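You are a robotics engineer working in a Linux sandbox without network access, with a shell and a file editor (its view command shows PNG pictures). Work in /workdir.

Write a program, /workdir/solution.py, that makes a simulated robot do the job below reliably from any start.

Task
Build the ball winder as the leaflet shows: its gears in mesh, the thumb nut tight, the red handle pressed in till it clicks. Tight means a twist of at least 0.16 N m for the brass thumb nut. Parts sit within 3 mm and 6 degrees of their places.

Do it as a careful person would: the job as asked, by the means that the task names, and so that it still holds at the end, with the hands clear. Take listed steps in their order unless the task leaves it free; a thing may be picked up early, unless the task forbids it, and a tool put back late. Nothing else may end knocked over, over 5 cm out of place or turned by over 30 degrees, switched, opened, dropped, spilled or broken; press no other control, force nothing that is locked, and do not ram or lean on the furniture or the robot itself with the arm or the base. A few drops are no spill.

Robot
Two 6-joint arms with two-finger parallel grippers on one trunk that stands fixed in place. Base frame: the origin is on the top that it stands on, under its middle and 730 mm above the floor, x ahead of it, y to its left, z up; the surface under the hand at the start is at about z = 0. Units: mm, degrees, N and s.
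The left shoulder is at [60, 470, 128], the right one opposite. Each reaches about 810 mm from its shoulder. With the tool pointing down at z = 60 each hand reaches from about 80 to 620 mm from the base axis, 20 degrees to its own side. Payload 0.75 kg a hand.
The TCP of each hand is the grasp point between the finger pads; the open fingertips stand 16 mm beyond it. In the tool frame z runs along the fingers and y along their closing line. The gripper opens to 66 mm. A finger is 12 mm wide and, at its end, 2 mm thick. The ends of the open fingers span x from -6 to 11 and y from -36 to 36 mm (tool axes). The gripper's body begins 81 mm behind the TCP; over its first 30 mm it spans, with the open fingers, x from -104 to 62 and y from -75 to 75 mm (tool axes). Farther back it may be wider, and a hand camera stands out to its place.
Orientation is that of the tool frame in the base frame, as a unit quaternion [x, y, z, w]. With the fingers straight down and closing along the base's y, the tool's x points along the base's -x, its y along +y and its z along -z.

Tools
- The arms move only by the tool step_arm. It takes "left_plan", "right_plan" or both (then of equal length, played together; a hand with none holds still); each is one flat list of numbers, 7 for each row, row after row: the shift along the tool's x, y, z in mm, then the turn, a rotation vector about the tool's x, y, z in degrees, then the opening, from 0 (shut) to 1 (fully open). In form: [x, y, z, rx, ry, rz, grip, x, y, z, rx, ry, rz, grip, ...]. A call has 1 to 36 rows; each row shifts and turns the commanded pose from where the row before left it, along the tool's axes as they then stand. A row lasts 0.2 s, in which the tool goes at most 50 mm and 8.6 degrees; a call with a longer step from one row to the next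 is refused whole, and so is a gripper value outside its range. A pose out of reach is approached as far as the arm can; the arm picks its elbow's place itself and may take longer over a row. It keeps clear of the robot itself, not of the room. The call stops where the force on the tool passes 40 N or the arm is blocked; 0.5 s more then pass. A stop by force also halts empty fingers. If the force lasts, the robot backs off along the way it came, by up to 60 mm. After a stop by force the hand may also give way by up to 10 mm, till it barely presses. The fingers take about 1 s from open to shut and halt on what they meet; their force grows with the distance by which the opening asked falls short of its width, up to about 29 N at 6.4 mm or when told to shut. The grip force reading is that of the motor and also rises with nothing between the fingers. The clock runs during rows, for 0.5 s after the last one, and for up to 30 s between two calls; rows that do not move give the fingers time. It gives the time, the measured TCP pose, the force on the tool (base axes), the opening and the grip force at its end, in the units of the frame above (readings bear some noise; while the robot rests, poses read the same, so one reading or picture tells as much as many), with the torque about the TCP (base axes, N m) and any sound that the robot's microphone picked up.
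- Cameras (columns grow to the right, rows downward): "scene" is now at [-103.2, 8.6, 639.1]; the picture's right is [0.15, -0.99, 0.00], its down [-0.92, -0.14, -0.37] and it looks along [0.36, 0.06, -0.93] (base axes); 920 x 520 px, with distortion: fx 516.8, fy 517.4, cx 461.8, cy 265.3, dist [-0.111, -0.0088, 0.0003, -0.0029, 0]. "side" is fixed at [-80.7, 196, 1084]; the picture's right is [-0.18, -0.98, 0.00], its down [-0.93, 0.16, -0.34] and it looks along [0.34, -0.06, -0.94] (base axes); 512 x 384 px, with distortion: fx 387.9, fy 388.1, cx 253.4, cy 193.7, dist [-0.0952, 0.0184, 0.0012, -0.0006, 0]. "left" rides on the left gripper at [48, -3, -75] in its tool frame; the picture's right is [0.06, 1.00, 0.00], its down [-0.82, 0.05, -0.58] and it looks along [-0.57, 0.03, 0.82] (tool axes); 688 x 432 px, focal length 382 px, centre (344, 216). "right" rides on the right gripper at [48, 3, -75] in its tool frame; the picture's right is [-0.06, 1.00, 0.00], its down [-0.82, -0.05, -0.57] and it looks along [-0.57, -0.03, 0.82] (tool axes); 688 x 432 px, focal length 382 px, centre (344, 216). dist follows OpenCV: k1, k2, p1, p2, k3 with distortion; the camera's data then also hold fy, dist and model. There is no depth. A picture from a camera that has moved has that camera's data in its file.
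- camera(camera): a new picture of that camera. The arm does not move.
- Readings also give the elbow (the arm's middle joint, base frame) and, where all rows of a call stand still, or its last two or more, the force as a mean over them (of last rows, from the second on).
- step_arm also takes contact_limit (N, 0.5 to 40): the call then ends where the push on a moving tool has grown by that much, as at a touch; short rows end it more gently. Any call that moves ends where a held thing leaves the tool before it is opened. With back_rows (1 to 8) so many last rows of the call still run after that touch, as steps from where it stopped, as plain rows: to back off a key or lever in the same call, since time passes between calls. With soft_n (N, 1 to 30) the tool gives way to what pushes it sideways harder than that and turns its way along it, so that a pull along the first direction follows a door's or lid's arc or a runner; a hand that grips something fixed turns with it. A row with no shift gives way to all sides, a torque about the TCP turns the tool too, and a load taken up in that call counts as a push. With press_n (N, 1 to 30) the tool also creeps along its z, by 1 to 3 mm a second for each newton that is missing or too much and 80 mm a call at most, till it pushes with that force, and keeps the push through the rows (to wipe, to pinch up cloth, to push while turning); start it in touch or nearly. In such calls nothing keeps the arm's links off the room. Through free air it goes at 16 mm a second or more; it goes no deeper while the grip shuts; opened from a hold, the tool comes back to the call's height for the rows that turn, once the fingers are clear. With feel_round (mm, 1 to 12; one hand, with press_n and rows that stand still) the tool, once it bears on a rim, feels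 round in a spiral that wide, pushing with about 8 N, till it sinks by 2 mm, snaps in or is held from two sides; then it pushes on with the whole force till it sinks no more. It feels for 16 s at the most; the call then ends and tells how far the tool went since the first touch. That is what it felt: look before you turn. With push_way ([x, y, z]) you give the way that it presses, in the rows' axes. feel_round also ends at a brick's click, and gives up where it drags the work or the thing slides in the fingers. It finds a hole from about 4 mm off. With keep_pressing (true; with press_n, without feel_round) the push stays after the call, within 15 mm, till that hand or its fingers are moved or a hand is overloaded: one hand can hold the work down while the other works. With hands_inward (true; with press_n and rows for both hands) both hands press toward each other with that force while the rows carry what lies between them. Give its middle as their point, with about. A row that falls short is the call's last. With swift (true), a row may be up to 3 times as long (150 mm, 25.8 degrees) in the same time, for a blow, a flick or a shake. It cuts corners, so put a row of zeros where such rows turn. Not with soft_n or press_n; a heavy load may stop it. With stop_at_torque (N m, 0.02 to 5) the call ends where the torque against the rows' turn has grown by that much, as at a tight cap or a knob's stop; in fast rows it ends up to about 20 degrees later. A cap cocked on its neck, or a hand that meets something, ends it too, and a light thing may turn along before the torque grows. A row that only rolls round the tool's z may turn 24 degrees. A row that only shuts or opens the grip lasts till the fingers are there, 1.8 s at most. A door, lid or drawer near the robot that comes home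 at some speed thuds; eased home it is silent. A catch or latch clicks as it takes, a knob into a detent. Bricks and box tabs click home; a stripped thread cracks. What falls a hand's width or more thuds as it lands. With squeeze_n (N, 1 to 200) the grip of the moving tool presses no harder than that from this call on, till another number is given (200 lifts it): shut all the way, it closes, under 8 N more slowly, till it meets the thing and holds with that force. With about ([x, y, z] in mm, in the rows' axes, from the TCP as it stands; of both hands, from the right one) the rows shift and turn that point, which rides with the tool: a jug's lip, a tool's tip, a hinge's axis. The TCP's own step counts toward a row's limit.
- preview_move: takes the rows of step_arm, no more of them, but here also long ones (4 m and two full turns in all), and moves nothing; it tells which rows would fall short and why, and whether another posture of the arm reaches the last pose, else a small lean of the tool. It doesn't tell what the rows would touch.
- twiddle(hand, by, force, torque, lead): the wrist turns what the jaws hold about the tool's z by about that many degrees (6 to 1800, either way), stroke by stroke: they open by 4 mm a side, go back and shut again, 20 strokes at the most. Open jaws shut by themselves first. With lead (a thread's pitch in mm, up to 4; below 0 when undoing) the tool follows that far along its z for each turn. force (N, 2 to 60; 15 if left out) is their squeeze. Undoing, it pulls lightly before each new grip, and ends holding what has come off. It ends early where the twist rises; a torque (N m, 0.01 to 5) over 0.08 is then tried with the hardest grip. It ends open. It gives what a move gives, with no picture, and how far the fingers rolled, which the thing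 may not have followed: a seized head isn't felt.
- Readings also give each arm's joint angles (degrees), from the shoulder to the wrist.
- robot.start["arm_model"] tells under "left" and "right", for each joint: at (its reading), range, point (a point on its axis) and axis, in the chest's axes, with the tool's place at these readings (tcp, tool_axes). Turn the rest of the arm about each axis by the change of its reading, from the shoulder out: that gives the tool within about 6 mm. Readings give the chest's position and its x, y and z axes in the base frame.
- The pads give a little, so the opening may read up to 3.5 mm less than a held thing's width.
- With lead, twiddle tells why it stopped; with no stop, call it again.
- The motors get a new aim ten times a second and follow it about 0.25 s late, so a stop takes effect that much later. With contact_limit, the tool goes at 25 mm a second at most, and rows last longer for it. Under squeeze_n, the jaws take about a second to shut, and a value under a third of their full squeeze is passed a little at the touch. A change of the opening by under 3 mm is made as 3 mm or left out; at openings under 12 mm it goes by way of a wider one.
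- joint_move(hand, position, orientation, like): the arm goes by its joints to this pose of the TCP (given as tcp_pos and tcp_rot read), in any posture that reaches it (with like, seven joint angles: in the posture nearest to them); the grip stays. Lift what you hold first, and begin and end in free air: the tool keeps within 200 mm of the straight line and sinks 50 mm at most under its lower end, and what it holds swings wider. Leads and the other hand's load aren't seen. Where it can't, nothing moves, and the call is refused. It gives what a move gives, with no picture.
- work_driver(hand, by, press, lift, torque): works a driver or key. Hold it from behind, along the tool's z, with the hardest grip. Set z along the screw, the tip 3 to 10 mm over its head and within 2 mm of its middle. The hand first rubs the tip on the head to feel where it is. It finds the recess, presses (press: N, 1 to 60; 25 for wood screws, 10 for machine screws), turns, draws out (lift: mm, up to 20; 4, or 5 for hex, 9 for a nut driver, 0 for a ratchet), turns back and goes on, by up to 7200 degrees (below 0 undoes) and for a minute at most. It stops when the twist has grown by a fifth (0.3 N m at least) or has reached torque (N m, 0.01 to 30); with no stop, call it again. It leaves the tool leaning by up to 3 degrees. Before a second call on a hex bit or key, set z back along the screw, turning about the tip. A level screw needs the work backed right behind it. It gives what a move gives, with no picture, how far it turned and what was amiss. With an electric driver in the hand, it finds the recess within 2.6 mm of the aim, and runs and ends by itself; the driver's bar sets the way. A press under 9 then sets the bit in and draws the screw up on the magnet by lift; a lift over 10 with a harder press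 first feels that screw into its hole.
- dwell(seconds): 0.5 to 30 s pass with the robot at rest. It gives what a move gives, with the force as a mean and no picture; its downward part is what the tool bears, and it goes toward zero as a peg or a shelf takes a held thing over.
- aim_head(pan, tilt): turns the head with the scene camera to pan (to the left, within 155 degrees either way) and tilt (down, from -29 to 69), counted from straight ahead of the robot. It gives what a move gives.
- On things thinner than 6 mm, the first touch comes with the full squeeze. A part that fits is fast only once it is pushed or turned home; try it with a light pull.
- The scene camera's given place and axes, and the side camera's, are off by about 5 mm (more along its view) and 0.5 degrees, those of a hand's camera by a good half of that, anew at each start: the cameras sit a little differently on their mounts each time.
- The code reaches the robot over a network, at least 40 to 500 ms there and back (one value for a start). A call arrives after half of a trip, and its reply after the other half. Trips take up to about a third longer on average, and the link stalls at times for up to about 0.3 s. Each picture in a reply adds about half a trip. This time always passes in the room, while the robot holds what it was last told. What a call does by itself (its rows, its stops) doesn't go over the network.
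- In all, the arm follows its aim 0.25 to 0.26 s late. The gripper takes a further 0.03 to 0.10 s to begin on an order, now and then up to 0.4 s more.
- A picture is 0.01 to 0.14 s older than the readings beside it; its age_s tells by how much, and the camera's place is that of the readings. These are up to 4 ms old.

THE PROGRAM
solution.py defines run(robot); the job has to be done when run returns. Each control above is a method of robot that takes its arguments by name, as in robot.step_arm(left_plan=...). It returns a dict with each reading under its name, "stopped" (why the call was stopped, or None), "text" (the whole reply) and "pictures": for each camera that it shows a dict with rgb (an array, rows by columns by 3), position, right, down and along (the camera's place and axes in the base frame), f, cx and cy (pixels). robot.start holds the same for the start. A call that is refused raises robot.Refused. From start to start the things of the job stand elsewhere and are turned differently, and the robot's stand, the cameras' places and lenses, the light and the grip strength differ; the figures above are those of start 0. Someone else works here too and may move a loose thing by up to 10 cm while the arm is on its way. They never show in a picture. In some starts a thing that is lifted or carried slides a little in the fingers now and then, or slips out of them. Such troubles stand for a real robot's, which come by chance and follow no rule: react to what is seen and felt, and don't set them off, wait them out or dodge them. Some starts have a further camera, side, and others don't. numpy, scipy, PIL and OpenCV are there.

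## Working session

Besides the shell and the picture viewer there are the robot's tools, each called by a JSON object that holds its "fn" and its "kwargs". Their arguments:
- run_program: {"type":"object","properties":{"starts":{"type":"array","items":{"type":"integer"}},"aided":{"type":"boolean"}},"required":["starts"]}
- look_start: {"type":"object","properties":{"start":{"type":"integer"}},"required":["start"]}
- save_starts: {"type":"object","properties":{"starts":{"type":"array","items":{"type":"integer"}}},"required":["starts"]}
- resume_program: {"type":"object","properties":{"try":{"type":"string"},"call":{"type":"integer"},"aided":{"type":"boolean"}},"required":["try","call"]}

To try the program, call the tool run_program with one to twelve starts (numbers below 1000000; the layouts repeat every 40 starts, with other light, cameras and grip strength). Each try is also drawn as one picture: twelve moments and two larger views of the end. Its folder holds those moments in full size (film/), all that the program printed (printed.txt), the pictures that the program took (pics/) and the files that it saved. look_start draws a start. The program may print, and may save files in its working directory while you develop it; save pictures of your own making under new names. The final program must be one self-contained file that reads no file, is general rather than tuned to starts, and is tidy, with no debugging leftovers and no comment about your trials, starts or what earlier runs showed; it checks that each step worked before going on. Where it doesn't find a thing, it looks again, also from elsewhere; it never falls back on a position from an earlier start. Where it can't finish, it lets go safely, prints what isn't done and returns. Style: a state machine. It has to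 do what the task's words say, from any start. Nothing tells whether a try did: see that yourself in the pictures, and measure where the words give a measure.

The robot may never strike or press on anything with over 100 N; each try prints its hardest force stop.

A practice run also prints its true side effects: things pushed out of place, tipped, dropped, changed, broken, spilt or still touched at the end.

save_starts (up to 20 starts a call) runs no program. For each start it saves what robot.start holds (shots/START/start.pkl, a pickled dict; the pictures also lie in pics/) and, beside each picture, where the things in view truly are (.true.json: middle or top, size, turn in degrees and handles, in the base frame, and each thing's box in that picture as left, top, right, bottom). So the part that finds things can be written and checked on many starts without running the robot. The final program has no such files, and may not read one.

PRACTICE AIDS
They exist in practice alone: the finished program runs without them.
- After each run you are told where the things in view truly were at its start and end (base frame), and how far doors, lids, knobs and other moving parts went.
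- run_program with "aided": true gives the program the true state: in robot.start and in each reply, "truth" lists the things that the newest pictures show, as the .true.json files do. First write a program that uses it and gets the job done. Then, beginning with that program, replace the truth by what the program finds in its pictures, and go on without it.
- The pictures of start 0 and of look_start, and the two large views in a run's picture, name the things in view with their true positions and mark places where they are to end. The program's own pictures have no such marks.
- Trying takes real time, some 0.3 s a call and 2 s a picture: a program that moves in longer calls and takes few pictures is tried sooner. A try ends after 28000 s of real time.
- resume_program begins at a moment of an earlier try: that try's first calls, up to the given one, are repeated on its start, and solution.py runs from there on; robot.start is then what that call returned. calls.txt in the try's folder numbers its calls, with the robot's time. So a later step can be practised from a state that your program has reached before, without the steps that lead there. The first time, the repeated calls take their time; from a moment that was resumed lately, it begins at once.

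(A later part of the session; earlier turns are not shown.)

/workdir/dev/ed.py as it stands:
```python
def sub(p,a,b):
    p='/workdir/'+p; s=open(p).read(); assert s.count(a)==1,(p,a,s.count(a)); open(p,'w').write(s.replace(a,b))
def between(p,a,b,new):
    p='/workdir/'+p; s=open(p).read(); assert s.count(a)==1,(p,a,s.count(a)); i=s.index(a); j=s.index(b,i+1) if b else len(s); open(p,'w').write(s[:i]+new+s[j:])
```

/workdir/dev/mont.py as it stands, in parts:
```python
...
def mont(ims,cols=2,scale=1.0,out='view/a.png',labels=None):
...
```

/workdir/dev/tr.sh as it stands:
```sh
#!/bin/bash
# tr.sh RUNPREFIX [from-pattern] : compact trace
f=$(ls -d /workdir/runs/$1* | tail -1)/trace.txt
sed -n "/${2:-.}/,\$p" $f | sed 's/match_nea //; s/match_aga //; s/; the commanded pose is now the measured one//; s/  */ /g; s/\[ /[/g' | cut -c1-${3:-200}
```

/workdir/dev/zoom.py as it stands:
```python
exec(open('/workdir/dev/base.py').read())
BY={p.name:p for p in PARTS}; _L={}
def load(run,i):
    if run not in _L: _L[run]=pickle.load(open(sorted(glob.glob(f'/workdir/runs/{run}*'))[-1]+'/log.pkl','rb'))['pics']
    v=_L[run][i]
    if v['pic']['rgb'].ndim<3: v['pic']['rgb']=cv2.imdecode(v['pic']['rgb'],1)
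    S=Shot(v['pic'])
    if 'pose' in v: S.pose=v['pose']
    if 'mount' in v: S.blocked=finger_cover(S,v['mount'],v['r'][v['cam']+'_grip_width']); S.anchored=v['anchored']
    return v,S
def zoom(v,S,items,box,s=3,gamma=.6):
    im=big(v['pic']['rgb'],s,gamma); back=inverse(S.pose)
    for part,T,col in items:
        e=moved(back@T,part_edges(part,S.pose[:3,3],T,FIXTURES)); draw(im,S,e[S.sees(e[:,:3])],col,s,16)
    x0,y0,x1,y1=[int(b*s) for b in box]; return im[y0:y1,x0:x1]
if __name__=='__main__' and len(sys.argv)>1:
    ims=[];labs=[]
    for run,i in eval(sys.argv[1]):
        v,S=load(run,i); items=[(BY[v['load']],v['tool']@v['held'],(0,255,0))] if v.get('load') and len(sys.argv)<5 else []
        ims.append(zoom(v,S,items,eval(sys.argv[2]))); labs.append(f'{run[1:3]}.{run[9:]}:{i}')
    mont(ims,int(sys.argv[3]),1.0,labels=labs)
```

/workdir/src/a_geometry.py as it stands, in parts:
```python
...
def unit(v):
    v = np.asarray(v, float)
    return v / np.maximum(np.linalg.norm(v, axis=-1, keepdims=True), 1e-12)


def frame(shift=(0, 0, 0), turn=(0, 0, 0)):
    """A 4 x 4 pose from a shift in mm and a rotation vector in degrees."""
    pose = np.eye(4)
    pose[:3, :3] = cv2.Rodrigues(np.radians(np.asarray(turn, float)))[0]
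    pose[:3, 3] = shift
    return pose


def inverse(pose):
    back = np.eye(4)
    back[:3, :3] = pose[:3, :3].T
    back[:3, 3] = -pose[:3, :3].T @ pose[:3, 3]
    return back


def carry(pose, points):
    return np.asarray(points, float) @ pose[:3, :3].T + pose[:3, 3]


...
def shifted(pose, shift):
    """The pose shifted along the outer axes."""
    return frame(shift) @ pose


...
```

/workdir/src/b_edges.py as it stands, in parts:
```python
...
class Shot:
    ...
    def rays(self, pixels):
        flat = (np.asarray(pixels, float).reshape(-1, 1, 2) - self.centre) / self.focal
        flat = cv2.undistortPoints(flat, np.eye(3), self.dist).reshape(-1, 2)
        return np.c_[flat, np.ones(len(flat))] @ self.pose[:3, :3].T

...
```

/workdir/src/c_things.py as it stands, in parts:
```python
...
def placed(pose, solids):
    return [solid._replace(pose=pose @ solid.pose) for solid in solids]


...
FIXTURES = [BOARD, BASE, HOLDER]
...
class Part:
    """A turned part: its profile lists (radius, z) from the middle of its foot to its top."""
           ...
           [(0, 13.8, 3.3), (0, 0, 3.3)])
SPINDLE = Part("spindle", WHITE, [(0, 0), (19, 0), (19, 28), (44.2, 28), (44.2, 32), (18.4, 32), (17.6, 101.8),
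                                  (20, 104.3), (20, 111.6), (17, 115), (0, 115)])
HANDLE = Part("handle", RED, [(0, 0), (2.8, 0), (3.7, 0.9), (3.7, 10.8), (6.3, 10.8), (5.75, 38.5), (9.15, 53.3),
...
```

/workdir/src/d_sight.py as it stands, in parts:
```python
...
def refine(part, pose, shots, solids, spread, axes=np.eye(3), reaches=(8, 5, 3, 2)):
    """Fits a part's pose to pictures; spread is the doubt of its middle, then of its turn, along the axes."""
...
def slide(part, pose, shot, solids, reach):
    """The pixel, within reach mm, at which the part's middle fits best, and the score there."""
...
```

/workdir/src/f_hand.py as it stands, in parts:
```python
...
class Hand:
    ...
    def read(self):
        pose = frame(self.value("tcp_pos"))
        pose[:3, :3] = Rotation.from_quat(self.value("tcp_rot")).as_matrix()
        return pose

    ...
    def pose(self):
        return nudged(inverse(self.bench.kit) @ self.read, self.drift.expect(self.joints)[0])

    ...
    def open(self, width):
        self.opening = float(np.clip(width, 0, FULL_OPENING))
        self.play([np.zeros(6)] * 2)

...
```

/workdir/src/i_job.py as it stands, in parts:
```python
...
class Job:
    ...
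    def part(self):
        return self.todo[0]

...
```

View /workdir/view/a.png

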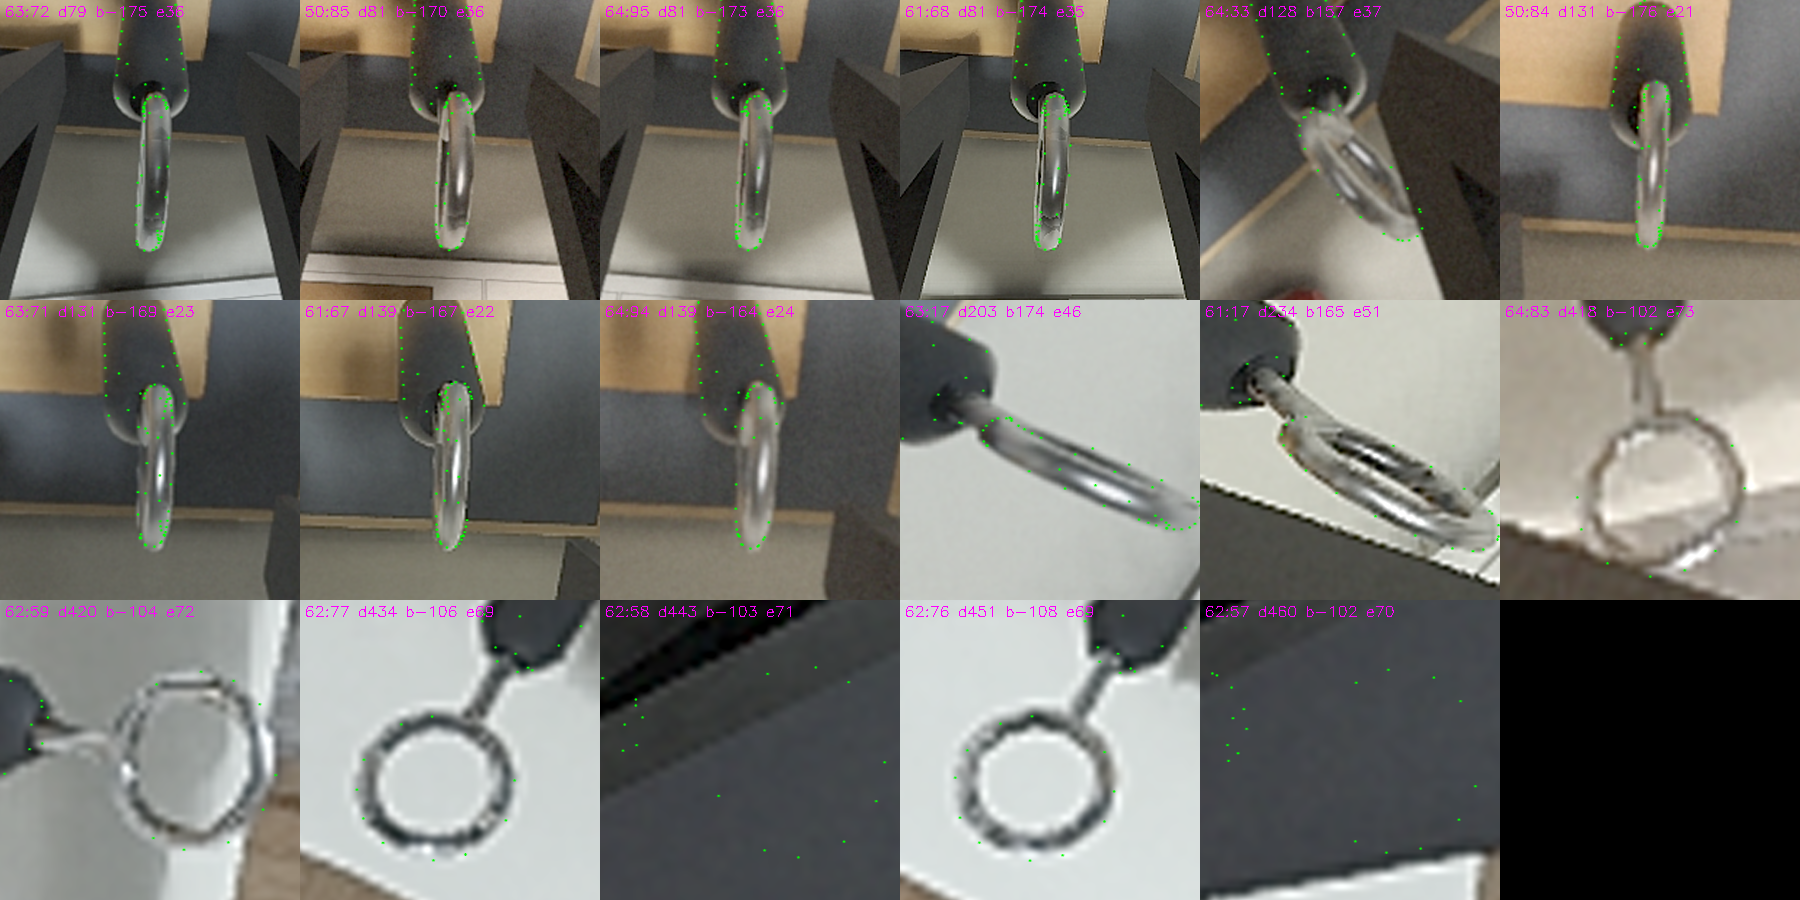

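```bash
cd /workdir && dev/tr.sh 016_start2 "== hand_over \[290" 150 | grep -v "glide to\|find_cran\|== route" | head -64; python dev/zoom.py "[('016_start2',i) for i in (59,60,61,78,79,80,81,82,84,85,86,90,91,95,96,99)]" "(300,60,380,240)" 8
```

```text
== hand_over [290] t=562.2 real=719 handle left
 [293] pic 75 l d=3.9/0.3 at [72.6 -33.6 180.6] w 11.1
 handle q0.79 [78.7 -30.9 154.4] tilt 43.6 yaw 171.2
 [295] settle 0x True [-0.9 -0.6 -0.4]
 [296] pic 76 r d=0.6/0.3 at [19.6 -75.7 236.1] w 44.3
 handle q0.72 [77.7 -29.8 159.6] tilt 42.8 yaw 171.7
 [297] settle 0x True [1.2 0.4 0.4]
 [298] pic 77 r d=0.5/0.1 at [31.4 -65.5 223.7] w 44.3
 handle q0.68 [77.9 -29.4 159.6] tilt 42.6 yaw 171.8
 [300] settle 1x True [-0.2 -0.7 0.7]
 [306] pic 78 r d=1.1/0.2 at [43.6 -56.1 206.8] w 17.3
 handle q0.82 [78. -30.3 158. ] tilt 42.5 yaw 171.8
== align [306] t=597.7 real=759 handle right
 [308] pic 79 r LOOSE d=0.0/0.0 at [38.3 -82.4 132.6] w 17.3
 handle q0.77 [36.6 -83. 67.4] tilt 0.1 yaw 119.7
 crank wheel q0.82 [-0.7 -73.3 40. ] tilt 0.6 yaw -8.7
 [310] pic 80 r LOOSE d=0.0/0.0 at [38.5 -78.5 121.9] w 17.3
 handle q0.79 [37.4 -79.2 56.6] tilt 0.3 yaw 120.2
 crank wheel q0.84 [-0.6 -73.4 39.8] tilt 0.6 yaw -8.6
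 [316] settle 6x False [-1.7 0. -0.4]
== enter [316] t=613.1 real=782 handle right
 [321] pic 81 r LOOSE d=0.0/0.0 at [36.1 -78. 118.1] w 17.3
 handle q0.62 [34.3 -77.8 53.1] tilt 1.0 yaw 120.3
 [322 t=637.5] step_arm {'press_n': 6, 'feel_round': 10} the right tool went since the first touch: [4.2, -3.7, -3.2]
 [322] push (6,) {'feel_round': 10} tcp [40.5 -81.7 114.8] tilt 1.0 F [2.7, 15.3, 13.7] T [-0.14, 0.19, -0.04]
 [323] pic 82 r LOOSE d=0.0/0.0 at [40.5 -81.7 114.8] w 17.3
 handle q0.84 [37.7 -82.7 52.6] tilt 1.5 yaw 120.4
 SETBACK the handle does not go in
== recover [323] t=637.5 real=842 handle right
 [325] pic 83 r d=0.3/0.0 at [41.8 -87.1 125.9] w 17.3
 handle q0.70 [39.2 -89.8 63.7] tilt 2.3 yaw 120.4
== align [325] t=639.3 real=845 handle right
 [327] pic 84 r d=0.1/0.0 at [38.9 -78.6 131.8] w 17.3
 handle q0.77 [37.9 -78.9 69.6] tilt 0.4 yaw 119.9
 crank wheel q0.83 [-0.8 -73.8 39.7] tilt 0.7 yaw -17.8
 [329] pic 85 r d=0.1/0.0 at [35. -83.8 117.1] w 17.3
 handle q0.82 [33.2 -84.4 55. ] tilt 0.4 yaw 119.9
 crank wheel q0.81 [-0.8 -73.6 39.7] tilt 0.6 yaw -17.9
 [331] settle 2x True [-0.2 0.6 1. ]
== enter [331] t=646.9 real=854 handle right
 [336] pic 86 r LOOSE d=0.0/0.0 at [35.7 -84.2 114.4] w 17.3
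 handle q0.80 [33.3 -85.1 52.4] tilt 1.2 yaw 120.0
 [337 t=671.2] step_arm {'press_n': 6, 'feel_round': 10} the right tool went since the first touch: [-0.4, -6.3, -1.9]
 [337] push (6,) {'feel_round': 10} tcp [35.3 -90.4 112.9] tilt 1.4 F [5.9, 6.3, 10.6] T [0.23, -0.2, 0.01]
 [338] pic 87 r d=0.1/0.0 at [35.3 -90.6 112.9] w 17.3
 handle q0.78 [34.7 -92.1 52.6] tilt 1.1 yaw 119.5
 SETBACK the handle does not go in
== recover [338] t=671.2 real=915 handle right
 [340] pic 88 r d=0.0/0.0 at [29.3 -92.3 125.3] w 17.3
 handle q0.86 [28. -94.7 65.2] tilt 1.7 yaw 120.0
== align [340] t=673.1 real=918 handle right
 [342] pic 89 r d=0.1/0.1 at [35.7 -83.6 131.9] w 17.3
 handle q0.78 [34.6 -83.4 71.8] tilt 0.4 yaw 100.0
 crank wheel q0.89 [-0.7 -74.7 40. ] tilt 0.6 yaw -20.2
 [344] pic 90 r d=0.2/0.1 at [34.8 -86.2 116.7] w 17.3
 handle q0.67 [33.2 -86.4 56.4] tilt 0.3 yaw 100.0
 crank wheel q0.89 [-0.7 -74.5 39.9] tilt 0.6 yaw -20.3
 [346] settle 2x True [-0.1 -0.5 -0.2]
== enter [346] t=681.3 real=929 handle right
 [351] pic 91 r d=0.2/0.0 at [36.6 -86.7 112.6] w 17.3
 handle q0.59 [35.3 -86.2 52.3] tilt 0.6 yaw 100.0
 [352 t=705.4] step_arm {'press_n': 6, 'feel_round': 10} the right tool went since the first touch: [4.1, -4.3, -2.1]
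 [352] push (6,) {'feel_round': 10} tcp [40.4 -91.1 110.5] tilt 1.5 F [2.5, 16.7, 10.4] T [0.1, 0.1, -0.04]
 [353] pic 92 r d=0.1/0.0 at [40.5 -91.1 110.5] w 17.3
```

View /workdir/view/a.png

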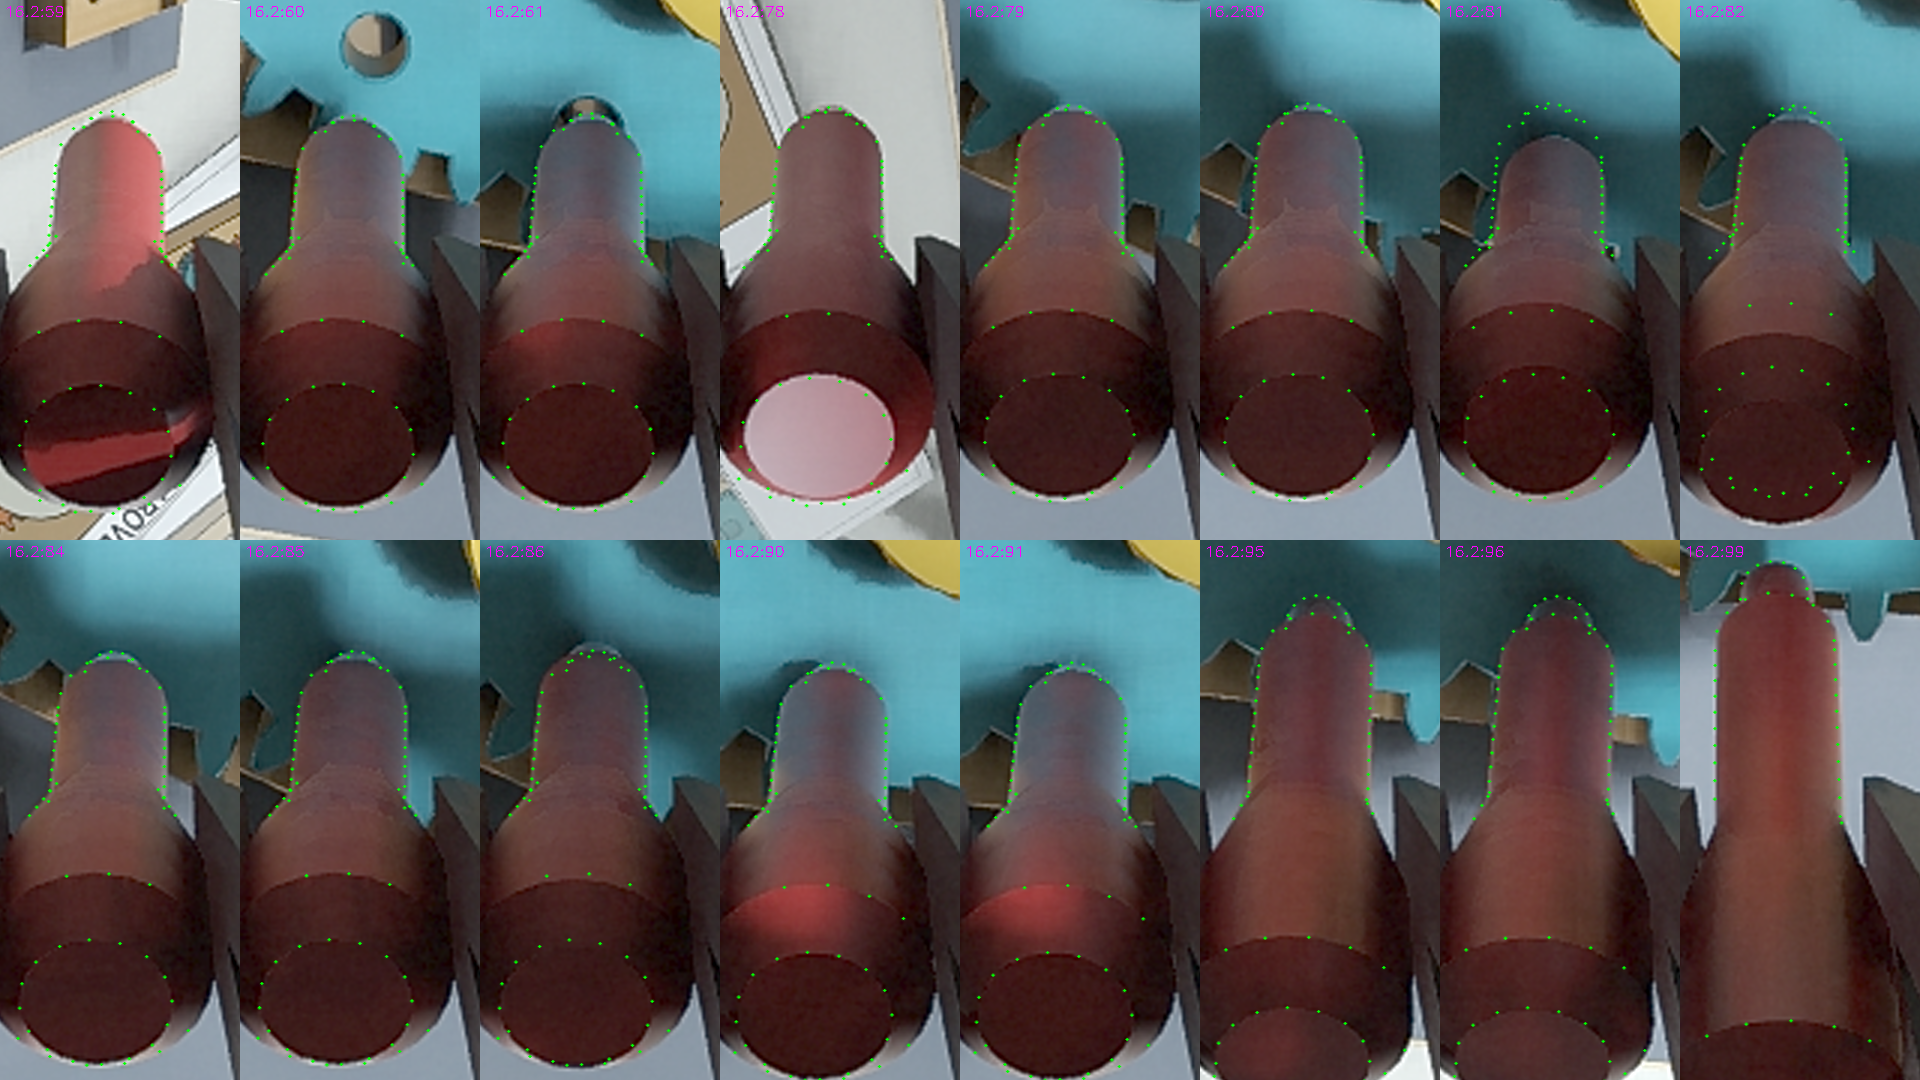

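```bash
cd /workdir && python - <<'E'
exec(open('dev/ed.py').read())
sub('src/c_things.py','[(0, 0), (19, 0), (19, 28), (44.2, 28), (44.2, 32), (18.4, 32), (17.6, 101.8),\n                                  (20, 104.3)','[(0, 0), (19, 0), (19, 28), (44.2, 28), (44.2, 32), (18.4, 32), (17.6, 101.8),\n                                  (20, 104.3)')
E
python dev/zoom.py "[('016_start4',i) for i in (40,41,42,43,46,47)]" "(130,0,560,330)" 3 >/dev/null; python - <<'E'
import cv2
im=cv2.imread('/workdir/view/a.png'); cv2.imwrite('/workdir/view/a.png',cv2.resize(im,None,fx=.5,fy=.5,interpolation=cv2.INTER_AREA))
E
```

```text
(no output)
```

View /workdir/view/a.png

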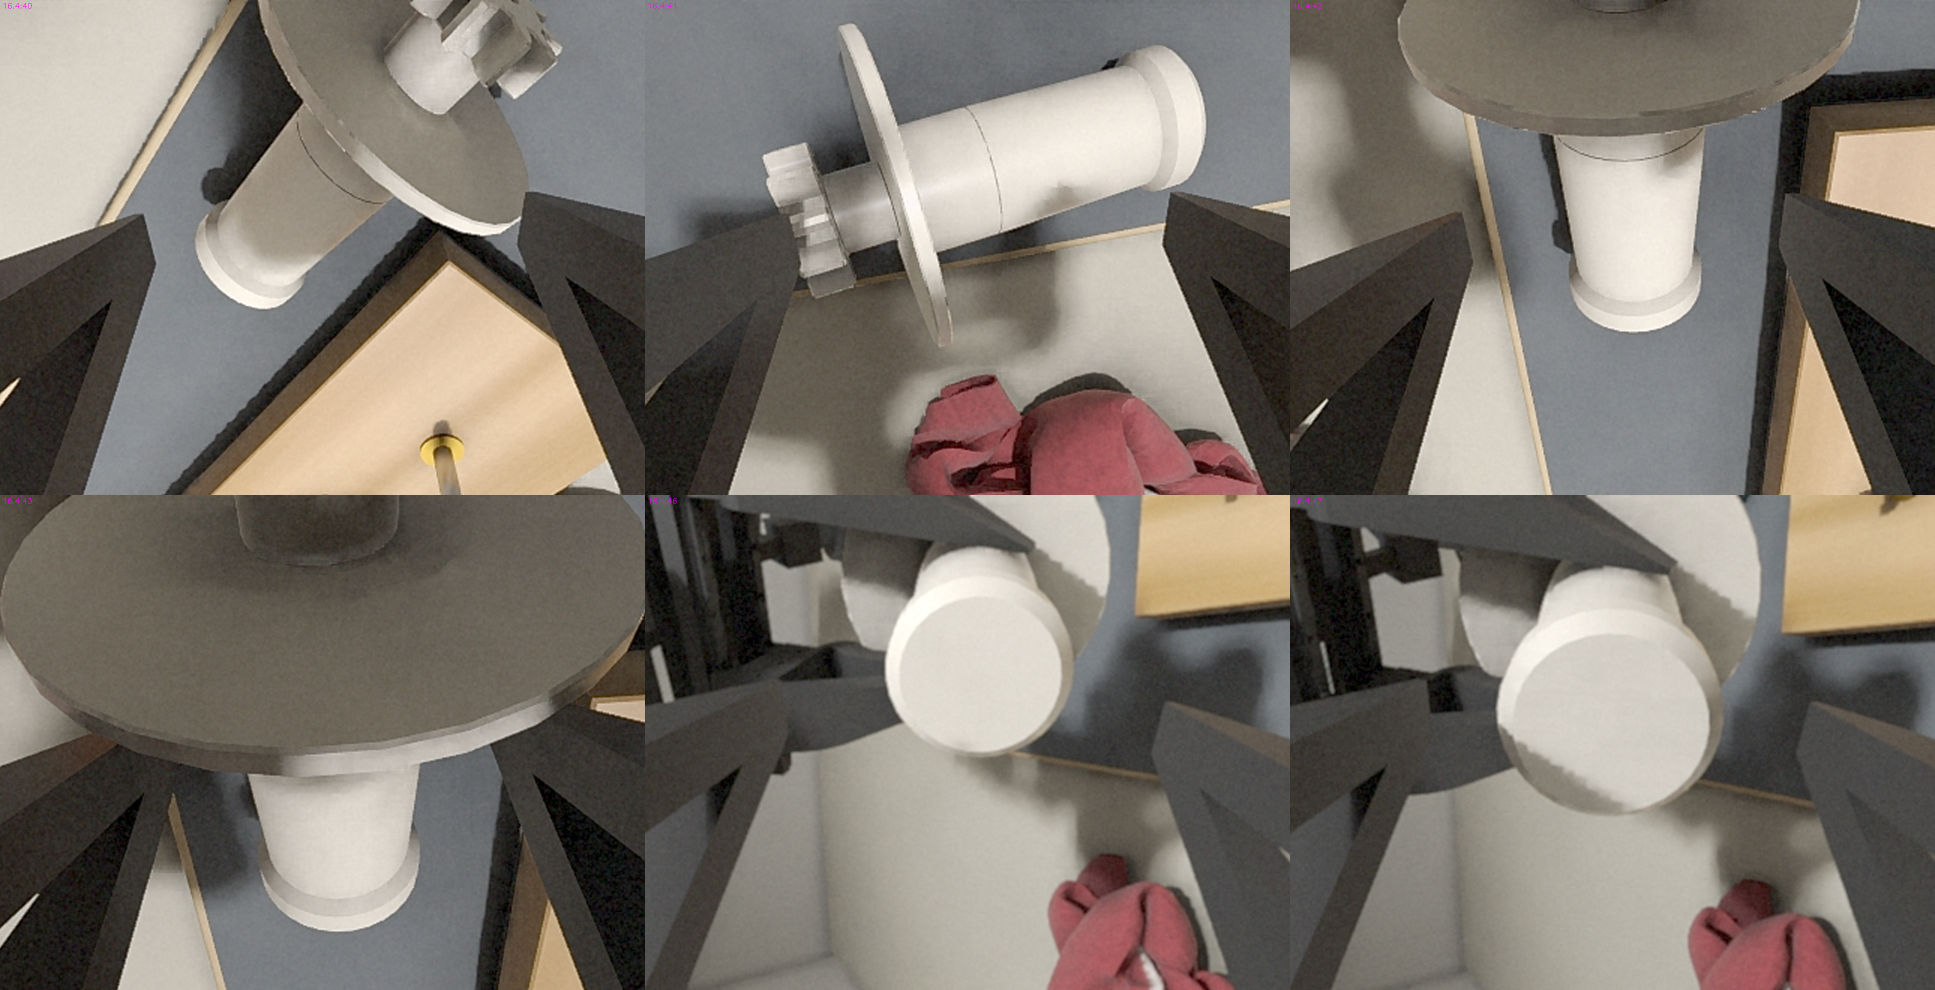

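```bash
cd /workdir && python - <<'E'
exec(open('dev/ed.py').read())
sub('src/c_things.py','''[(0, 0), (19, 0), (19, 28), (44.2, 28), (44.2, 32), (18.4, 32), (17.6, 101.8),
                                  (20, 104.3), (20, 111.6), (17, 115), (0, 115)])''','''[(0, 0), (19, 0), (19, 12), (11, 12), (11, 28), (44.2, 28), (44.2, 32), (18.4, 32),
                                  (17.6, 101.8), (20, 104.3), (20, 111.6), (17, 115), (0, 115)])''')
E
cat > dev/t3.py <<'E'
import sys; A=sys.argv[1:]; sys.argv=sys.argv[:1]
exec(open('/workdir/dev/zoom.py').read())
_fo=fit_outlines; LAST=[None]
def fit_outlines(*a,**k):
    LAST[0]=_fo(*a,**k); return LAST[0]
def ref(*a):
    s=refine(*a); f=LAST[0]; return s.pose,f.count,f.count/max(f.support,1e-6)
for run in A[1:]:
    load(run,0)
    for i,v in enumerate(_L[run]):
        if v.get('load')!=A[0]: continue
        v,S=load(run,i); part=BY[v['load']]; T=v['tool']; held=v['held']; ax=T[:3,:3]; sol=FIXTURES+[s for n,P in v['poses'].items() for s in placed(P,BY[n].solids)]
        if abs(held[2,2])<.5: continue
        sp=(2,.7,2,1.5,4,4); pinch=carry(held,TOP_HOLDS[part].z*UP)
        out=[ref(part,T@held,[S],sol,np.divide(sp,2),ax,(4,3,2))]
        for ang in (0,-25,-12,12,25,50):
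            P=T@frame(pinch,(0,ang,0))@shifted(held,-pinch); px,sc=slide(part,P,S,sol,6)
            m=carry(P,part.middle); way=unit(S.rays(px)[0])*np.linalg.norm(m-S.pose[:3,3])
            out.append(ref(part,shifted(P,S.pose[:3,3]+way-m),[S],sol,sp,ax))
        def f(o):
            h=inverse(T)@o[0]; return f'{o[1]:3.0f}/{o[2]:3.0f} x{h[0,3]:5.1f} z{h[2,3]:4.0f} a{np.degrees(np.arctan2(-h[0,2],-h[2,2])):4.0f}'
        b=max(out[1:],key=lambda o:o[1]/max(o[2],1)); c=max(out[1:],key=lambda o:o[1]**1.5/max(o[2],1)); d=max(out[1:],key=lambda o:o[1]**2/max(o[2],1))
        print(run[2:],i,f'was x{held[0,3]:5.1f} z{held[2,3]:4.0f}','| kept',f(out[0]),'| frac',f(b),'| 1.5',f(c) if c is not b else '=','| 2',f(d) if d is not c else '=')
E
python dev/t3.py handle 016_start1 016_start2 016_start3 016_start4
```

```text
6_start1 61 was x  1.6 z  65 | kept  62/ 74 x  0.7 z  66 a  -0 | frac  63/ 74 x  0.5 z  66 a  -0 | 1.5 = | 2 =
6_start1 62 was x  0.7 z  66 | kept  52/ 74 x  0.9 z  66 a   0 | frac  52/ 74 x  0.8 z  67 a   0 | 1.5 = | 2 =
6_start1 63 was x  0.9 z  66 | kept  53/ 74 x  1.0 z  67 a   0 | frac  51/ 72 x  2.6 z  67 a   2 | 1.5 = | 2 =
6_start1 64 was x  1.0 z  67 | kept  57/ 67 x  1.0 z  67 a   0 | frac  57/ 67 x  1.0 z  67 a   0 | 1.5 = | 2 =
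6_start2 59 was x  1.6 z  63 | kept  59/ 72 x  0.8 z  64 a  -1 | frac  59/ 72 x  0.7 z  64 a  -1 | 1.5 = | 2 =
6_start2 60 was x  0.8 z  64 | kept  52/ 72 x  1.0 z  64 a  -0 | frac  54/ 72 x  1.0 z  64 a  -0 | 1.5 = | 2 =
6_start2 61 was x  1.0 z  64 | kept  48/ 72 x  0.9 z  64 a  -0 | frac  53/ 71 x  3.0 z  64 a   1 | 1.5 = | 2 =
6_start2 62 was x  3.0 z  64 | kept  46/ 72 x  2.6 z  64 a   1 | frac  45/ 70 x  4.9 z  64 a   3 | 1.5 = | 2 =
6_start2 63 was x  2.6 z  64 | kept  25/ 72 x  2.6 z  64 a   0 | frac  21/ 35 x-25.8 z  56 a -25 | 1.5 = | 2  25/ 49 x -7.7 z  64 a -11
6_start2 64 was x-25.8 z  56 | kept  19/ 35 x-25.7 z  56 a -25 | frac  17/ 30 x-36.5 z  50 a -37 | 1.5  22/ 40 x -7.9 z  63 a -12 | 2 =
6_start2 65 was x-25.7 z  56 | kept  20/ 35 x-25.4 z  56 a -25 | frac  20/ 41 x -7.7 z  62 a -12 | 1.5 = | 2 =
6_start2 66 was x-25.4 z  56 | kept  20/ 35 x-25.3 z  56 a -25 | frac  24/ 45 x -6.9 z  61 a -11 | 1.5 = | 2 =
6_start2 67 was x-25.3 z  56 | kept  17/ 35 x-25.5 z  55 a -24 | frac  62/ 71 x -3.4 z  62 a  -5 | 1.5 = | 2 =
6_start2 68 was x -3.4 z  62 | kept   6/ 43 x -3.4 z  62 a  -5 | frac  38/ 62 x 42.5 z  43 a  47 | 1.5 = | 2 =
6_start2 69 was x 25.4 z  55 | kept  23/ 57 x 26.1 z  54 a  24 | frac  44/ 65 x 38.6 z  47 a  40 | 1.5 = | 2 =
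6_start2 78 was x  1.8 z  64 | kept  60/ 73 x  1.8 z  65 a   0 | frac  60/ 73 x  1.8 z  65 a   0 | 1.5 = | 2 =
6_start2 79 was x  1.8 z  65 | kept  56/ 73 x  2.0 z  65 a   0 | frac  53/ 73 x  1.9 z  65 a   0 | 1.5 = | 2 =
6_start2 80 was x  2.0 z  65 | kept  58/ 73 x  2.0 z  65 a   0 | frac  59/ 73 x  1.9 z  65 a   0 | 1.5 = | 2 =
6_start2 81 was x  2.0 z  65 | kept  44/ 71 x  1.7 z  65 a  -1 | frac  44/ 71 x  1.8 z  65 a  -1 | 1.5 = | 2 =
6_start2 82 was x  1.7 z  65 | kept  28/ 70 x  0.1 z  65 a  -2 | frac  60/ 71 x  1.8 z  62 a   0 | 1.5 = | 2 =
6_start2 83 was x  1.8 z  62 | kept  49/ 71 x  1.9 z  62 a   0 | frac  51/ 71 x  1.8 z  62 a   0 | 1.5 = | 2 =
6_start2 84 was x  1.9 z  62 | kept  55/ 71 x  2.0 z  62 a   1 | frac  55/ 71 x  2.0 z  62 a   1 | 1.5 = | 2 =
6_start2 85 was x  2.0 z  62 | kept  58/ 71 x  2.1 z  62 a   1 | frac  58/ 71 x  2.1 z  62 a   1 | 1.5 = | 2 =
6_start2 86 was x  2.1 z  62 | kept  56/ 70 x  3.3 z  62 a   2 | frac  56/ 70 x  3.4 z  62 a   2 | 1.5 = | 2 =
6_start2 87 was x  3.3 z  62 | kept  49/ 71 x  3.3 z  61 a   2 | frac  56/ 71 x  1.4 z  60 a   0 | 1.5 = | 2 =
6_start2 88 was x  1.4 z  60 | kept  62/ 72 x  1.4 z  60 a  -0 | frac  62/ 72 x  1.4 z  60 a  -0 | 1.5 = | 2 =
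6_start2 89 was x  1.4 z  60 | kept  56/ 72 x  1.2 z  60 a  -0 | frac  55/ 72 x  1.2 z  60 a  -0 | 1.5 = | 2 =
6_start2 90 was x  1.2 z  60 | kept  48/ 72 x  1.1 z  60 a  -0 | frac  48/ 72 x  1.1 z  60 a  -0 | 1.5 = | 2 =
6_start2 91 was x  1.1 z  60 | kept  42/ 72 x  0.9 z  60 a  -0 | frac  42/ 72 x  0.9 z  60 a  -0 | 1.5 = | 2 =
6_start2 92 was x  0.9 z  60 | kept  26/ 72 x  1.1 z  61 a  -0 | frac  58/ 72 x 10.0 z  58 a  10 | 1.5 = | 2 =
6_start2 93 was x 10.0 z  58 | kept  55/ 72 x 10.0 z  58 a  10 | frac  55/ 72 x  9.9 z  58 a  10 | 1.5 = | 2 =
6_start2 94 was x 10.0 z  58 | kept  61/ 72 x 10.1 z  58 a  10 | frac  60/ 72 x 10.1 z  58 a  10 | 1.5 = | 2 =
6_start2 95 was x 10.1 z  58 | kept  64/ 72 x 10.0 z  58 a  10 | frac  64/ 72 x 10.0 z  58 a  10 | 1.5 = | 2 =
6_start2 96 was x 10.0 z  58 | kept  61/ 72 x  9.9 z  58 a  10 | frac  64/ 72 x 10.0 z  58 a  10 | 1.5 = | 2 =
6_start2 97 was x 10.0 z  58 | kept  14/ 57 x 11.8 z  58 a  12 | frac  50/ 65 x 15.9 z  52 a  18 | 1.5 = | 2 =
6_start2 98 was x 15.9 z  52 | kept  53/ 65 x 16.0 z  52 a  18 | frac  53/ 65 x 16.0 z  52 a  18 | 1.5 = | 2 =
6_start2 99 was x 16.0 z  52 | kept  53/ 66 x 15.9 z  52 a  18 | frac  53/ 66 x 15.9 z  52 a  18 | 1.5 = | 2 =
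6_start2 100 was x 15.9 z  52 | kept  61/ 66 x 15.9 z  51 a  18 | frac  61/ 66 x 15.9 z  51 a  18 | 1.5 = | 2 =
6_start2 101 was x 15.9 z  51 | kept  48/ 60 x 16.8 z  51 a  19 | frac  48/ 60 x 16.9 z  51 a  19 | 1.5 = | 2 =
6_start2 102 was x 16.8 z  51 | kept  18/ 47 x 17.6 z  50 a  21 | frac  20/ 54 x 26.3 z  45 a  30 | 1.5 = | 2 =
6_start2 103 was x 17.6 z  50 | kept  19/ 58 x 17.9 z  50 a  21 | frac  25/ 59 x 23.3 z  51 a  22 | 1.5  26/ 62 x 28.9 z  43 a  33 | 2 =
6_start2 104 was x 23.3 z  51 | kept  29/ 59 x 23.5 z  50 a  22 | frac  35/ 60 x 23.7 z  49 a  21 | 1.5 = | 2 =
6_start2 105 was x 23.7 z  49 | kept  33/ 59 x 23.7 z  49 a  21 | frac  37/ 62 x 23.7 z  48 a  20 | 1.5 = | 2 =
6_start2 106 was x 23.7 z  49 | kept  21/ 50 x 24.3 z  48 a  21 | frac  26/ 49 x 22.0 z  48 a  19 | 1.5 = | 2 =
6_start3 64 was x  3.4 z  65 | kept  41/ 69 x  3.1 z  65 a  -0 | frac  47/ 71 x  3.1 z  66 a   0 | 1.5 = | 2 =
6_start3 65 was x  3.1 z  66 | kept  40/ 70 x  3.0 z  65 a  -0 | frac  39/ 67 x  3.0 z  63 a  -2 | 1.5 = | 2 =
6_start3 66 was x  3.0 z  65 | kept  38/ 71 x  3.6 z  66 a   0 | frac  47/ 73 x  4.9 z  66 a   2 | 1.5 = | 2 =
6_start3 67 was x  4.9 z  66 | kept  39/ 71 x  4.3 z  66 a   2 | frac  39/ 71 x  6.4 z  66 a   3 | 1.5 = | 2 =
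6_start3 68 was x  4.3 z  66 | kept  34/ 63 x  2.5 z  66 a  -0 | frac  38/ 61 x  2.0 z  65 a  -1 | 1.5 = | 2 =
6_start4 83 was x  1.8 z  64 | kept  58/ 74 x  1.6 z  65 a  -0 | frac  62/ 74 x  1.4 z  66 a  -0 | 1.5 = | 2 =
6_start4 84 was x  1.4 z  66 | kept  50/ 74 x  1.4 z  66 a  -0 | frac  36/ 72 x  5.9 z  69 a   0 | 1.5 = | 2 =
6_start4 85 was x  1.4 z  66 | kept  43/ 74 x  1.3 z  66 a  -0 | frac  37/ 73 x  5.1 z  66 a   1 | 1.5 = | 2 =
6_start4 86 was x  1.3 z  66 | kept  52/ 66 x  2.9 z  66 a   1 | frac  52/ 66 x  3.0 z  66 a   1 | 1.5 = | 2 =
```

```bash
cd /workdir && python dev/t3.py "yarn guide" 014_start0 015_start0 016_start1 016_start3 016_start4
```

```text
4_start0 18 was x  1.9 z  63 | kept  99/161 x  1.2 z  63 a   0 | frac  99/161 x  1.2 z  63 a   0 | 1.5 = | 2 =
4_start0 19 was x  4.9 z  63 | kept 100/193 x  4.9 z  64 a   1 | frac  69/143 x -3.7 z  65 a  -9 | 1.5 = | 2 =
5_start0 86 was x  2.5 z  61 | kept  57/148 x  2.3 z  61 a  -0 | frac  63/136 x -4.0 z  61 a -12 | 1.5  94/206 x 14.5 z  60 a  11 | 2 =
5_start0 87 was x -4.0 z  61 | kept  52/141 x -4.0 z  61 a -12 | frac  64/169 x -3.3 z  61 a -12 | 1.5 = | 2 =
5_start0 88 was x -4.0 z  61 | kept  58/144 x -4.0 z  61 a -12 | frac  61/152 x -4.4 z  63 a -11 | 1.5 = | 2 =
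5_start0 89 was x -4.0 z  61 | kept  67/161 x -4.5 z  61 a -12 | frac  98/192 x  6.2 z  66 a   2 | 1.5 = | 2 =
5_start0 90 was x  6.2 z  66 | kept  84/184 x  5.9 z  66 a   2 | frac  90/173 x  0.6 z  65 a   2 | 1.5 = | 2 =
5_start0 91 was x  0.6 z  65 | kept  88/180 x  0.3 z  64 a   1 | frac  83/149 x -4.3 z  66 a  -8 | 1.5 = | 2 =
5_start0 92 was x -4.3 z  66 | kept  67/150 x -4.0 z  66 a  -8 | frac  76/153 x -3.5 z  66 a  -7 | 1.5 = | 2 =
5_start0 93 was x -3.5 z  66 | kept  72/156 x -3.1 z  66 a  -6 | frac  98/190 x  3.0 z  65 a   5 | 1.5 = | 2 =
5_start0 94 was x  3.0 z  65 | kept  88/176 x  2.4 z  65 a   4 | frac  83/170 x -3.3 z  65 a  -7 | 1.5 = | 2 =
5_start0 95 was x  2.4 z  65 | kept  55/180 x  2.8 z  64 a   4 | frac  73/166 x -9.1 z  67 a  -8 | 1.5 = | 2 =
5_start0 96 was x -9.1 z  67 | kept  81/160 x -8.8 z  66 a  -8 | frac  76/140 x -8.1 z  66 a  -8 | 1.5 = | 2 =
5_start0 97 was x -8.8 z  66 | kept  72/154 x -9.6 z  67 a  -9 | frac  54/104 x-33.8 z  53 a -33 | 1.5 = | 2 =
5_start0 98 was x-33.8 z  53 | kept  45/113 x-34.8 z  52 a -34 | frac  60/132 x-31.9 z  55 a -33 | 1.5 = | 2 =
5_start0 99 was x-31.9 z  55 | kept  35/135 x-33.0 z  54 a -34 | frac  30/101 x-44.4 z  39 a -58 | 1.5 = | 2 =
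5_start0 100 was x-31.9 z  55 | kept  47/139 x-31.8 z  54 a -34 | frac  20/ 60 x-36.7 z  52 a -34 | 1.5  40/138 x -8.4 z  64 a  -9 | 2 =
5_start0 101 was x-31.8 z  54 | kept  41/ 98 x-31.4 z  53 a -34 | frac  30/ 69 x-36.5 z  51 a -35 | 1.5  56/157 x -9.0 z  66 a  -9 | 2 =
5_start0 102 was x-31.4 z  53 | kept  40/140 x-31.5 z  53 a -34 | frac  30/ 68 x-33.5 z  52 a -32 | 1.5  53/154 x -7.8 z  62 a -10 | 2 =
5_start0 103 was x-33.5 z  52 | kept  32/ 66 x-34.2 z  51 a -33 | frac  38/ 62 x-35.5 z  52 a -33 | 1.5 = | 2 =
5_start0 104 was x-35.5 z  52 | kept  40/ 62 x-36.4 z  51 a -34 | frac  43/ 85 x-39.5 z  50 a -35 | 1.5 = | 2 =
6_start1 69 was x  4.0 z  63 | kept  83/163 x  3.2 z  63 a  -0 | frac  77/170 x -2.0 z  64 a  -9 | 1.5 = | 2 =
6_start1 70 was x  3.2 z  63 | kept 108/158 x  2.5 z  63 a  -1 | frac  43/ 91 x-23.8 z  55 a -26 | 1.5  77/191 x  8.6 z  65 a   1 | 2 =
6_start1 71 was x  2.5 z  63 | kept 115/152 x  2.5 z  63 a  -1 | frac 100/188 x  5.5 z  65 a   0 | 1.5 = | 2 =
6_start1 72 was x  2.5 z  63 | kept 101/142 x  2.7 z  62 a  -1 | frac 103/177 x  3.8 z  63 a  -1 | 1.5 = | 2 =
6_start3 73 was x  2.2 z  61 | kept  80/185 x  2.4 z  61 a   0 | frac  75/151 x -7.2 z  58 a -11 | 1.5  89/184 x  1.7 z  63 a   0 | 2 =
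6_start3 74 was x  2.4 z  61 | kept  64/185 x  2.1 z  61 a  -0 | frac  70/173 x  8.3 z  63 a   2 | 1.5 = | 2 =
6_start3 75 was x  2.1 z  61 | kept  52/187 x  3.5 z  61 a   1 | frac  57/133 x-21.0 z  57 a -25 | 1.5  73/184 x  1.9 z  63 a  -1 | 2 =
6_start3 76 was x  3.5 z  61 | kept  99/191 x  3.6 z  62 a   1 | frac  78/183 x  2.6 z  64 a   1 | 1.5 = | 2 =
6_start3 77 was x  3.6 z  62 | kept  51/154 x  3.1 z  61 a   0 | frac  38/ 86 x-22.5 z  57 a -25 | 1.5  72/194 x  1.3 z  61 a   0 | 2 =
6_start3 78 was x  3.1 z  61 | kept  50/159 x  3.4 z  61 a   0 | frac  74/195 x  3.7 z  63 a   1 | 1.5 = | 2 =
6_start3 79 was x  3.4 z  61 | kept  54/157 x  2.9 z  61 a  -0 | frac  78/190 x  6.5 z  64 a   0 | 1.5 = | 2 =
6_start3 80 was x  2.9 z  61 | kept  54/148 x  3.2 z  60 a  -1 | frac  80/160 x  4.3 z  62 a   0 | 1.5 = | 2 =
6_start3 81 was x  3.2 z  60 | kept  51/141 x  3.9 z  60 a   0 | frac  55/115 x  2.1 z  59 a  -1 | 1.5 = | 2 =
6_start3 82 was x  3.9 z  60 | kept  66/140 x  3.4 z  61 a   0 | frac  82/180 x  0.8 z  64 a   1 | 1.5 = | 2 =
6_start4 96 was x  2.1 z  61 | kept  77/170 x  1.7 z  61 a  -1 | frac 107/140 x  1.9 z  59 a  -1 | 1.5 = | 2 =
6_start4 97 was x  1.9 z  59 | kept 102/145 x  1.5 z  59 a  -1 | frac 107/148 x  1.5 z  59 a  -1 | 1.5 = | 2 =
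6_start4 98 was x  1.5 z  59 | kept 104/147 x  2.0 z  60 a  -1 | frac 104/147 x  2.0 z  60 a  -1 | 1.5 = | 2 =
6_start4 99 was x  2.0 z  60 | kept 101/136 x  1.5 z  60 a  -1 | frac  85/140 x  1.4 z  60 a  -1 | 1.5 = | 2 =
```

```bash
cd /workdir && cat > dev/t4.py <<'E'
import sys; A=sys.argv[1:]; sys.argv=sys.argv[:1]
exec(open('/workdir/dev/zoom.py').read())
_fo=fit_outlines; LAST=[None]
def fit_outlines(*a,**k):
    LAST[0]=_fo(*a,**k); return LAST[0]
def ref(*a):
    s=refine(*a); f=LAST[0]; return s.pose,f.count,f.count/max(f.support,1e-6)
BODY=Part("yarn guide", DARK, [(0, 16), (6.5, 16), (6.5, 66), (3, 70), (0, 70)])
ims=[];labs=[]
for run,idx in (('015_start0',range(86,98)),('016_start1',(69,70,71)),('016_start3',(73,74,77,78,79)),('016_start4',(96,97))):
    held0=None
    for i in idx:
        v,S=load(run,i); part=BODY; T=v['tool']; held0=v['held'] if held0 is None else held0; held=held0; ax=T[:3,:3]; sol=FIXTURES+[s for n,P in v['poses'].items() for s in placed(P,BY[n].solids)]
        sp=(2,.7,1.5,1.5,4,4); pinch=carry(held,56*UP)
        out=[ref(part,T@held,[S],sol,np.divide(sp,2),ax,(4,3,2))]
        for ang in (0,-12,-6,6,12,25):
            P=T@frame(pinch,(0,ang,0))@shifted(held,-pinch)
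            out.append(ref(part,P,[S],sol,sp,ax))
        def f(o):
            h=inverse(T)@o[0]; return f'{o[1]:3.0f}/{o[2]:3.0f} x{h[0,3]:5.1f} y{h[1,3]:4.1f} z{h[2,3]:4.0f} a{np.degrees(np.arctan2(-h[0,2],-h[2,2])):4.0f}'
        d=max(out[1:],key=lambda o:o[1]**2/max(o[2],1))
        print(run[2:],i,f'was x{held[0,3]:5.1f} y{held[1,3]:4.1f} z{held[2,3]:4.0f}','| kept',f(out[0]),'| best',f(d))
        ims.append(zoom(v,S,[(BODY,d[0],(0,255,0))],(305,60,385,230),2)); labs.append(f'{run[2]}{run[-1]}:{i}')
mont(ims,11,1.0,labels=labs)
E
python dev/t4.py
```

```text
5_start0 86 was x  2.5 y-0.3 z  61 | kept  28/ 43 x  0.1 y-0.6 z  61 a  -3 | best  30/ 42 x  0.3 y-0.2 z  61 a  -2
5_start0 87 was x  2.5 y-0.3 z  61 | kept  28/ 43 x  0.5 y-1.0 z  61 a  -2 | best  30/ 44 x  0.4 y-1.1 z  61 a  -2
5_start0 88 was x  2.5 y-0.3 z  61 | kept  23/ 43 x  0.2 y-0.7 z  61 a  -2 | best  27/ 41 x -1.4 y-0.6 z  60 a  -5
5_start0 89 was x  2.5 y-0.3 z  61 | kept  18/ 45 x  2.8 y-0.7 z  61 a  -0 | best  30/ 42 x -2.0 y-0.9 z  60 a  -4
5_start0 90 was x  2.5 y-0.3 z  61 | kept  19/ 44 x  1.3 y-0.8 z  61 a  -1 | best  27/ 40 x -2.4 y-0.0 z  61 a  -4
5_start0 91 was x  2.5 y-0.3 z  61 | kept  21/ 44 x  2.7 y-0.7 z  61 a  -0 | best  27/ 41 x -0.9 y-0.5 z  61 a  -3
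5_start0 92 was x  2.5 y-0.3 z  61 | kept  26/ 45 x  2.5 y-0.8 z  61 a  -0 | best  28/ 49 x  9.2 y-0.5 z  61 a   7
5_start0 93 was x  2.5 y-0.3 z  61 | kept  25/ 44 x  1.6 y-0.7 z  61 a  -1 | best  27/ 44 x  1.6 y-0.9 z  61 a  -1
5_start0 94 was x  2.5 y-0.3 z  61 | kept  19/ 44 x  2.8 y-0.4 z  61 a   0 | best  29/ 40 x -0.6 y-0.4 z  61 a  -3
5_start0 95 was x  2.5 y-0.3 z  61 | kept  17/ 44 x  2.2 y-0.7 z  61 a  -0 | best  24/ 40 x -5.7 y-1.4 z  60 a  -8
5_start0 96 was x  2.5 y-0.3 z  61 | kept  17/ 42 x  1.6 y-0.2 z  61 a  -1 | best  22/ 40 x -8.7 y-1.2 z  60 a -12
5_start0 97 was x  2.5 y-0.3 z  61 | kept  20/ 43 x  2.0 y-0.3 z  61 a  -1 | best  22/ 42 x  2.0 y-0.2 z  61 a  -0
6_start1 69 was x  4.0 y 0.1 z  63 | kept  25/ 44 x  3.2 y-0.2 z  63 a   0 | best  29/ 45 x  2.7 y-0.1 z  63 a  -1
6_start1 70 was x  4.0 y 0.1 z  63 | kept  23/ 44 x  3.0 y-0.4 z  63 a  -0 | best  27/ 42 x  0.7 y-0.3 z  62 a  -3
6_start1 71 was x  4.0 y 0.1 z  63 | kept  23/ 45 x  2.5 y-0.2 z  63 a  -1 | best  28/ 42 x  0.2 y-0.2 z  62 a  -3
6_start3 73 was x  2.2 y-0.2 z  61 | kept  15/ 41 x  2.2 y-0.2 z  61 a   1 | best  25/ 40 x -1.0 y-0.6 z  61 a  -3
6_start3 74 was x  2.2 y-0.2 z  61 | kept  15/ 41 x  2.4 y 0.0 z  61 a   1 | best  23/ 38 x -2.8 y-0.9 z  61 a  -5
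6_start3 77 was x  2.2 y-0.2 z  61 | kept  11/ 40 x  1.8 y 0.3 z  62 a  -0 | best  22/ 39 x -2.4 y-0.9 z  62 a  -5
6_start3 78 was x  2.2 y-0.2 z  61 | kept  18/ 42 x  2.3 y 0.3 z  61 a   0 | best  24/ 38 x -2.5 y-0.9 z  62 a  -5
6_start3 79 was x  2.2 y-0.2 z  61 | kept  18/ 43 x  3.5 y-0.2 z  61 a   1 | best  19/ 37 x -3.8 y-0.1 z  62 a  -6
6_start4 96 was x  2.1 y 0.2 z  61 | kept  26/ 41 x  1.5 y 0.0 z  61 a  -1 | best  29/ 40 x  1.5 y-0.1 z  61 a  -1
6_start4 97 was x  2.1 y 0.2 z  61 | kept  25/ 41 x  2.0 y-0.2 z  61 a  -0 | best  24/ 41 x  2.2 y-0.3 z  60 a  -0
```

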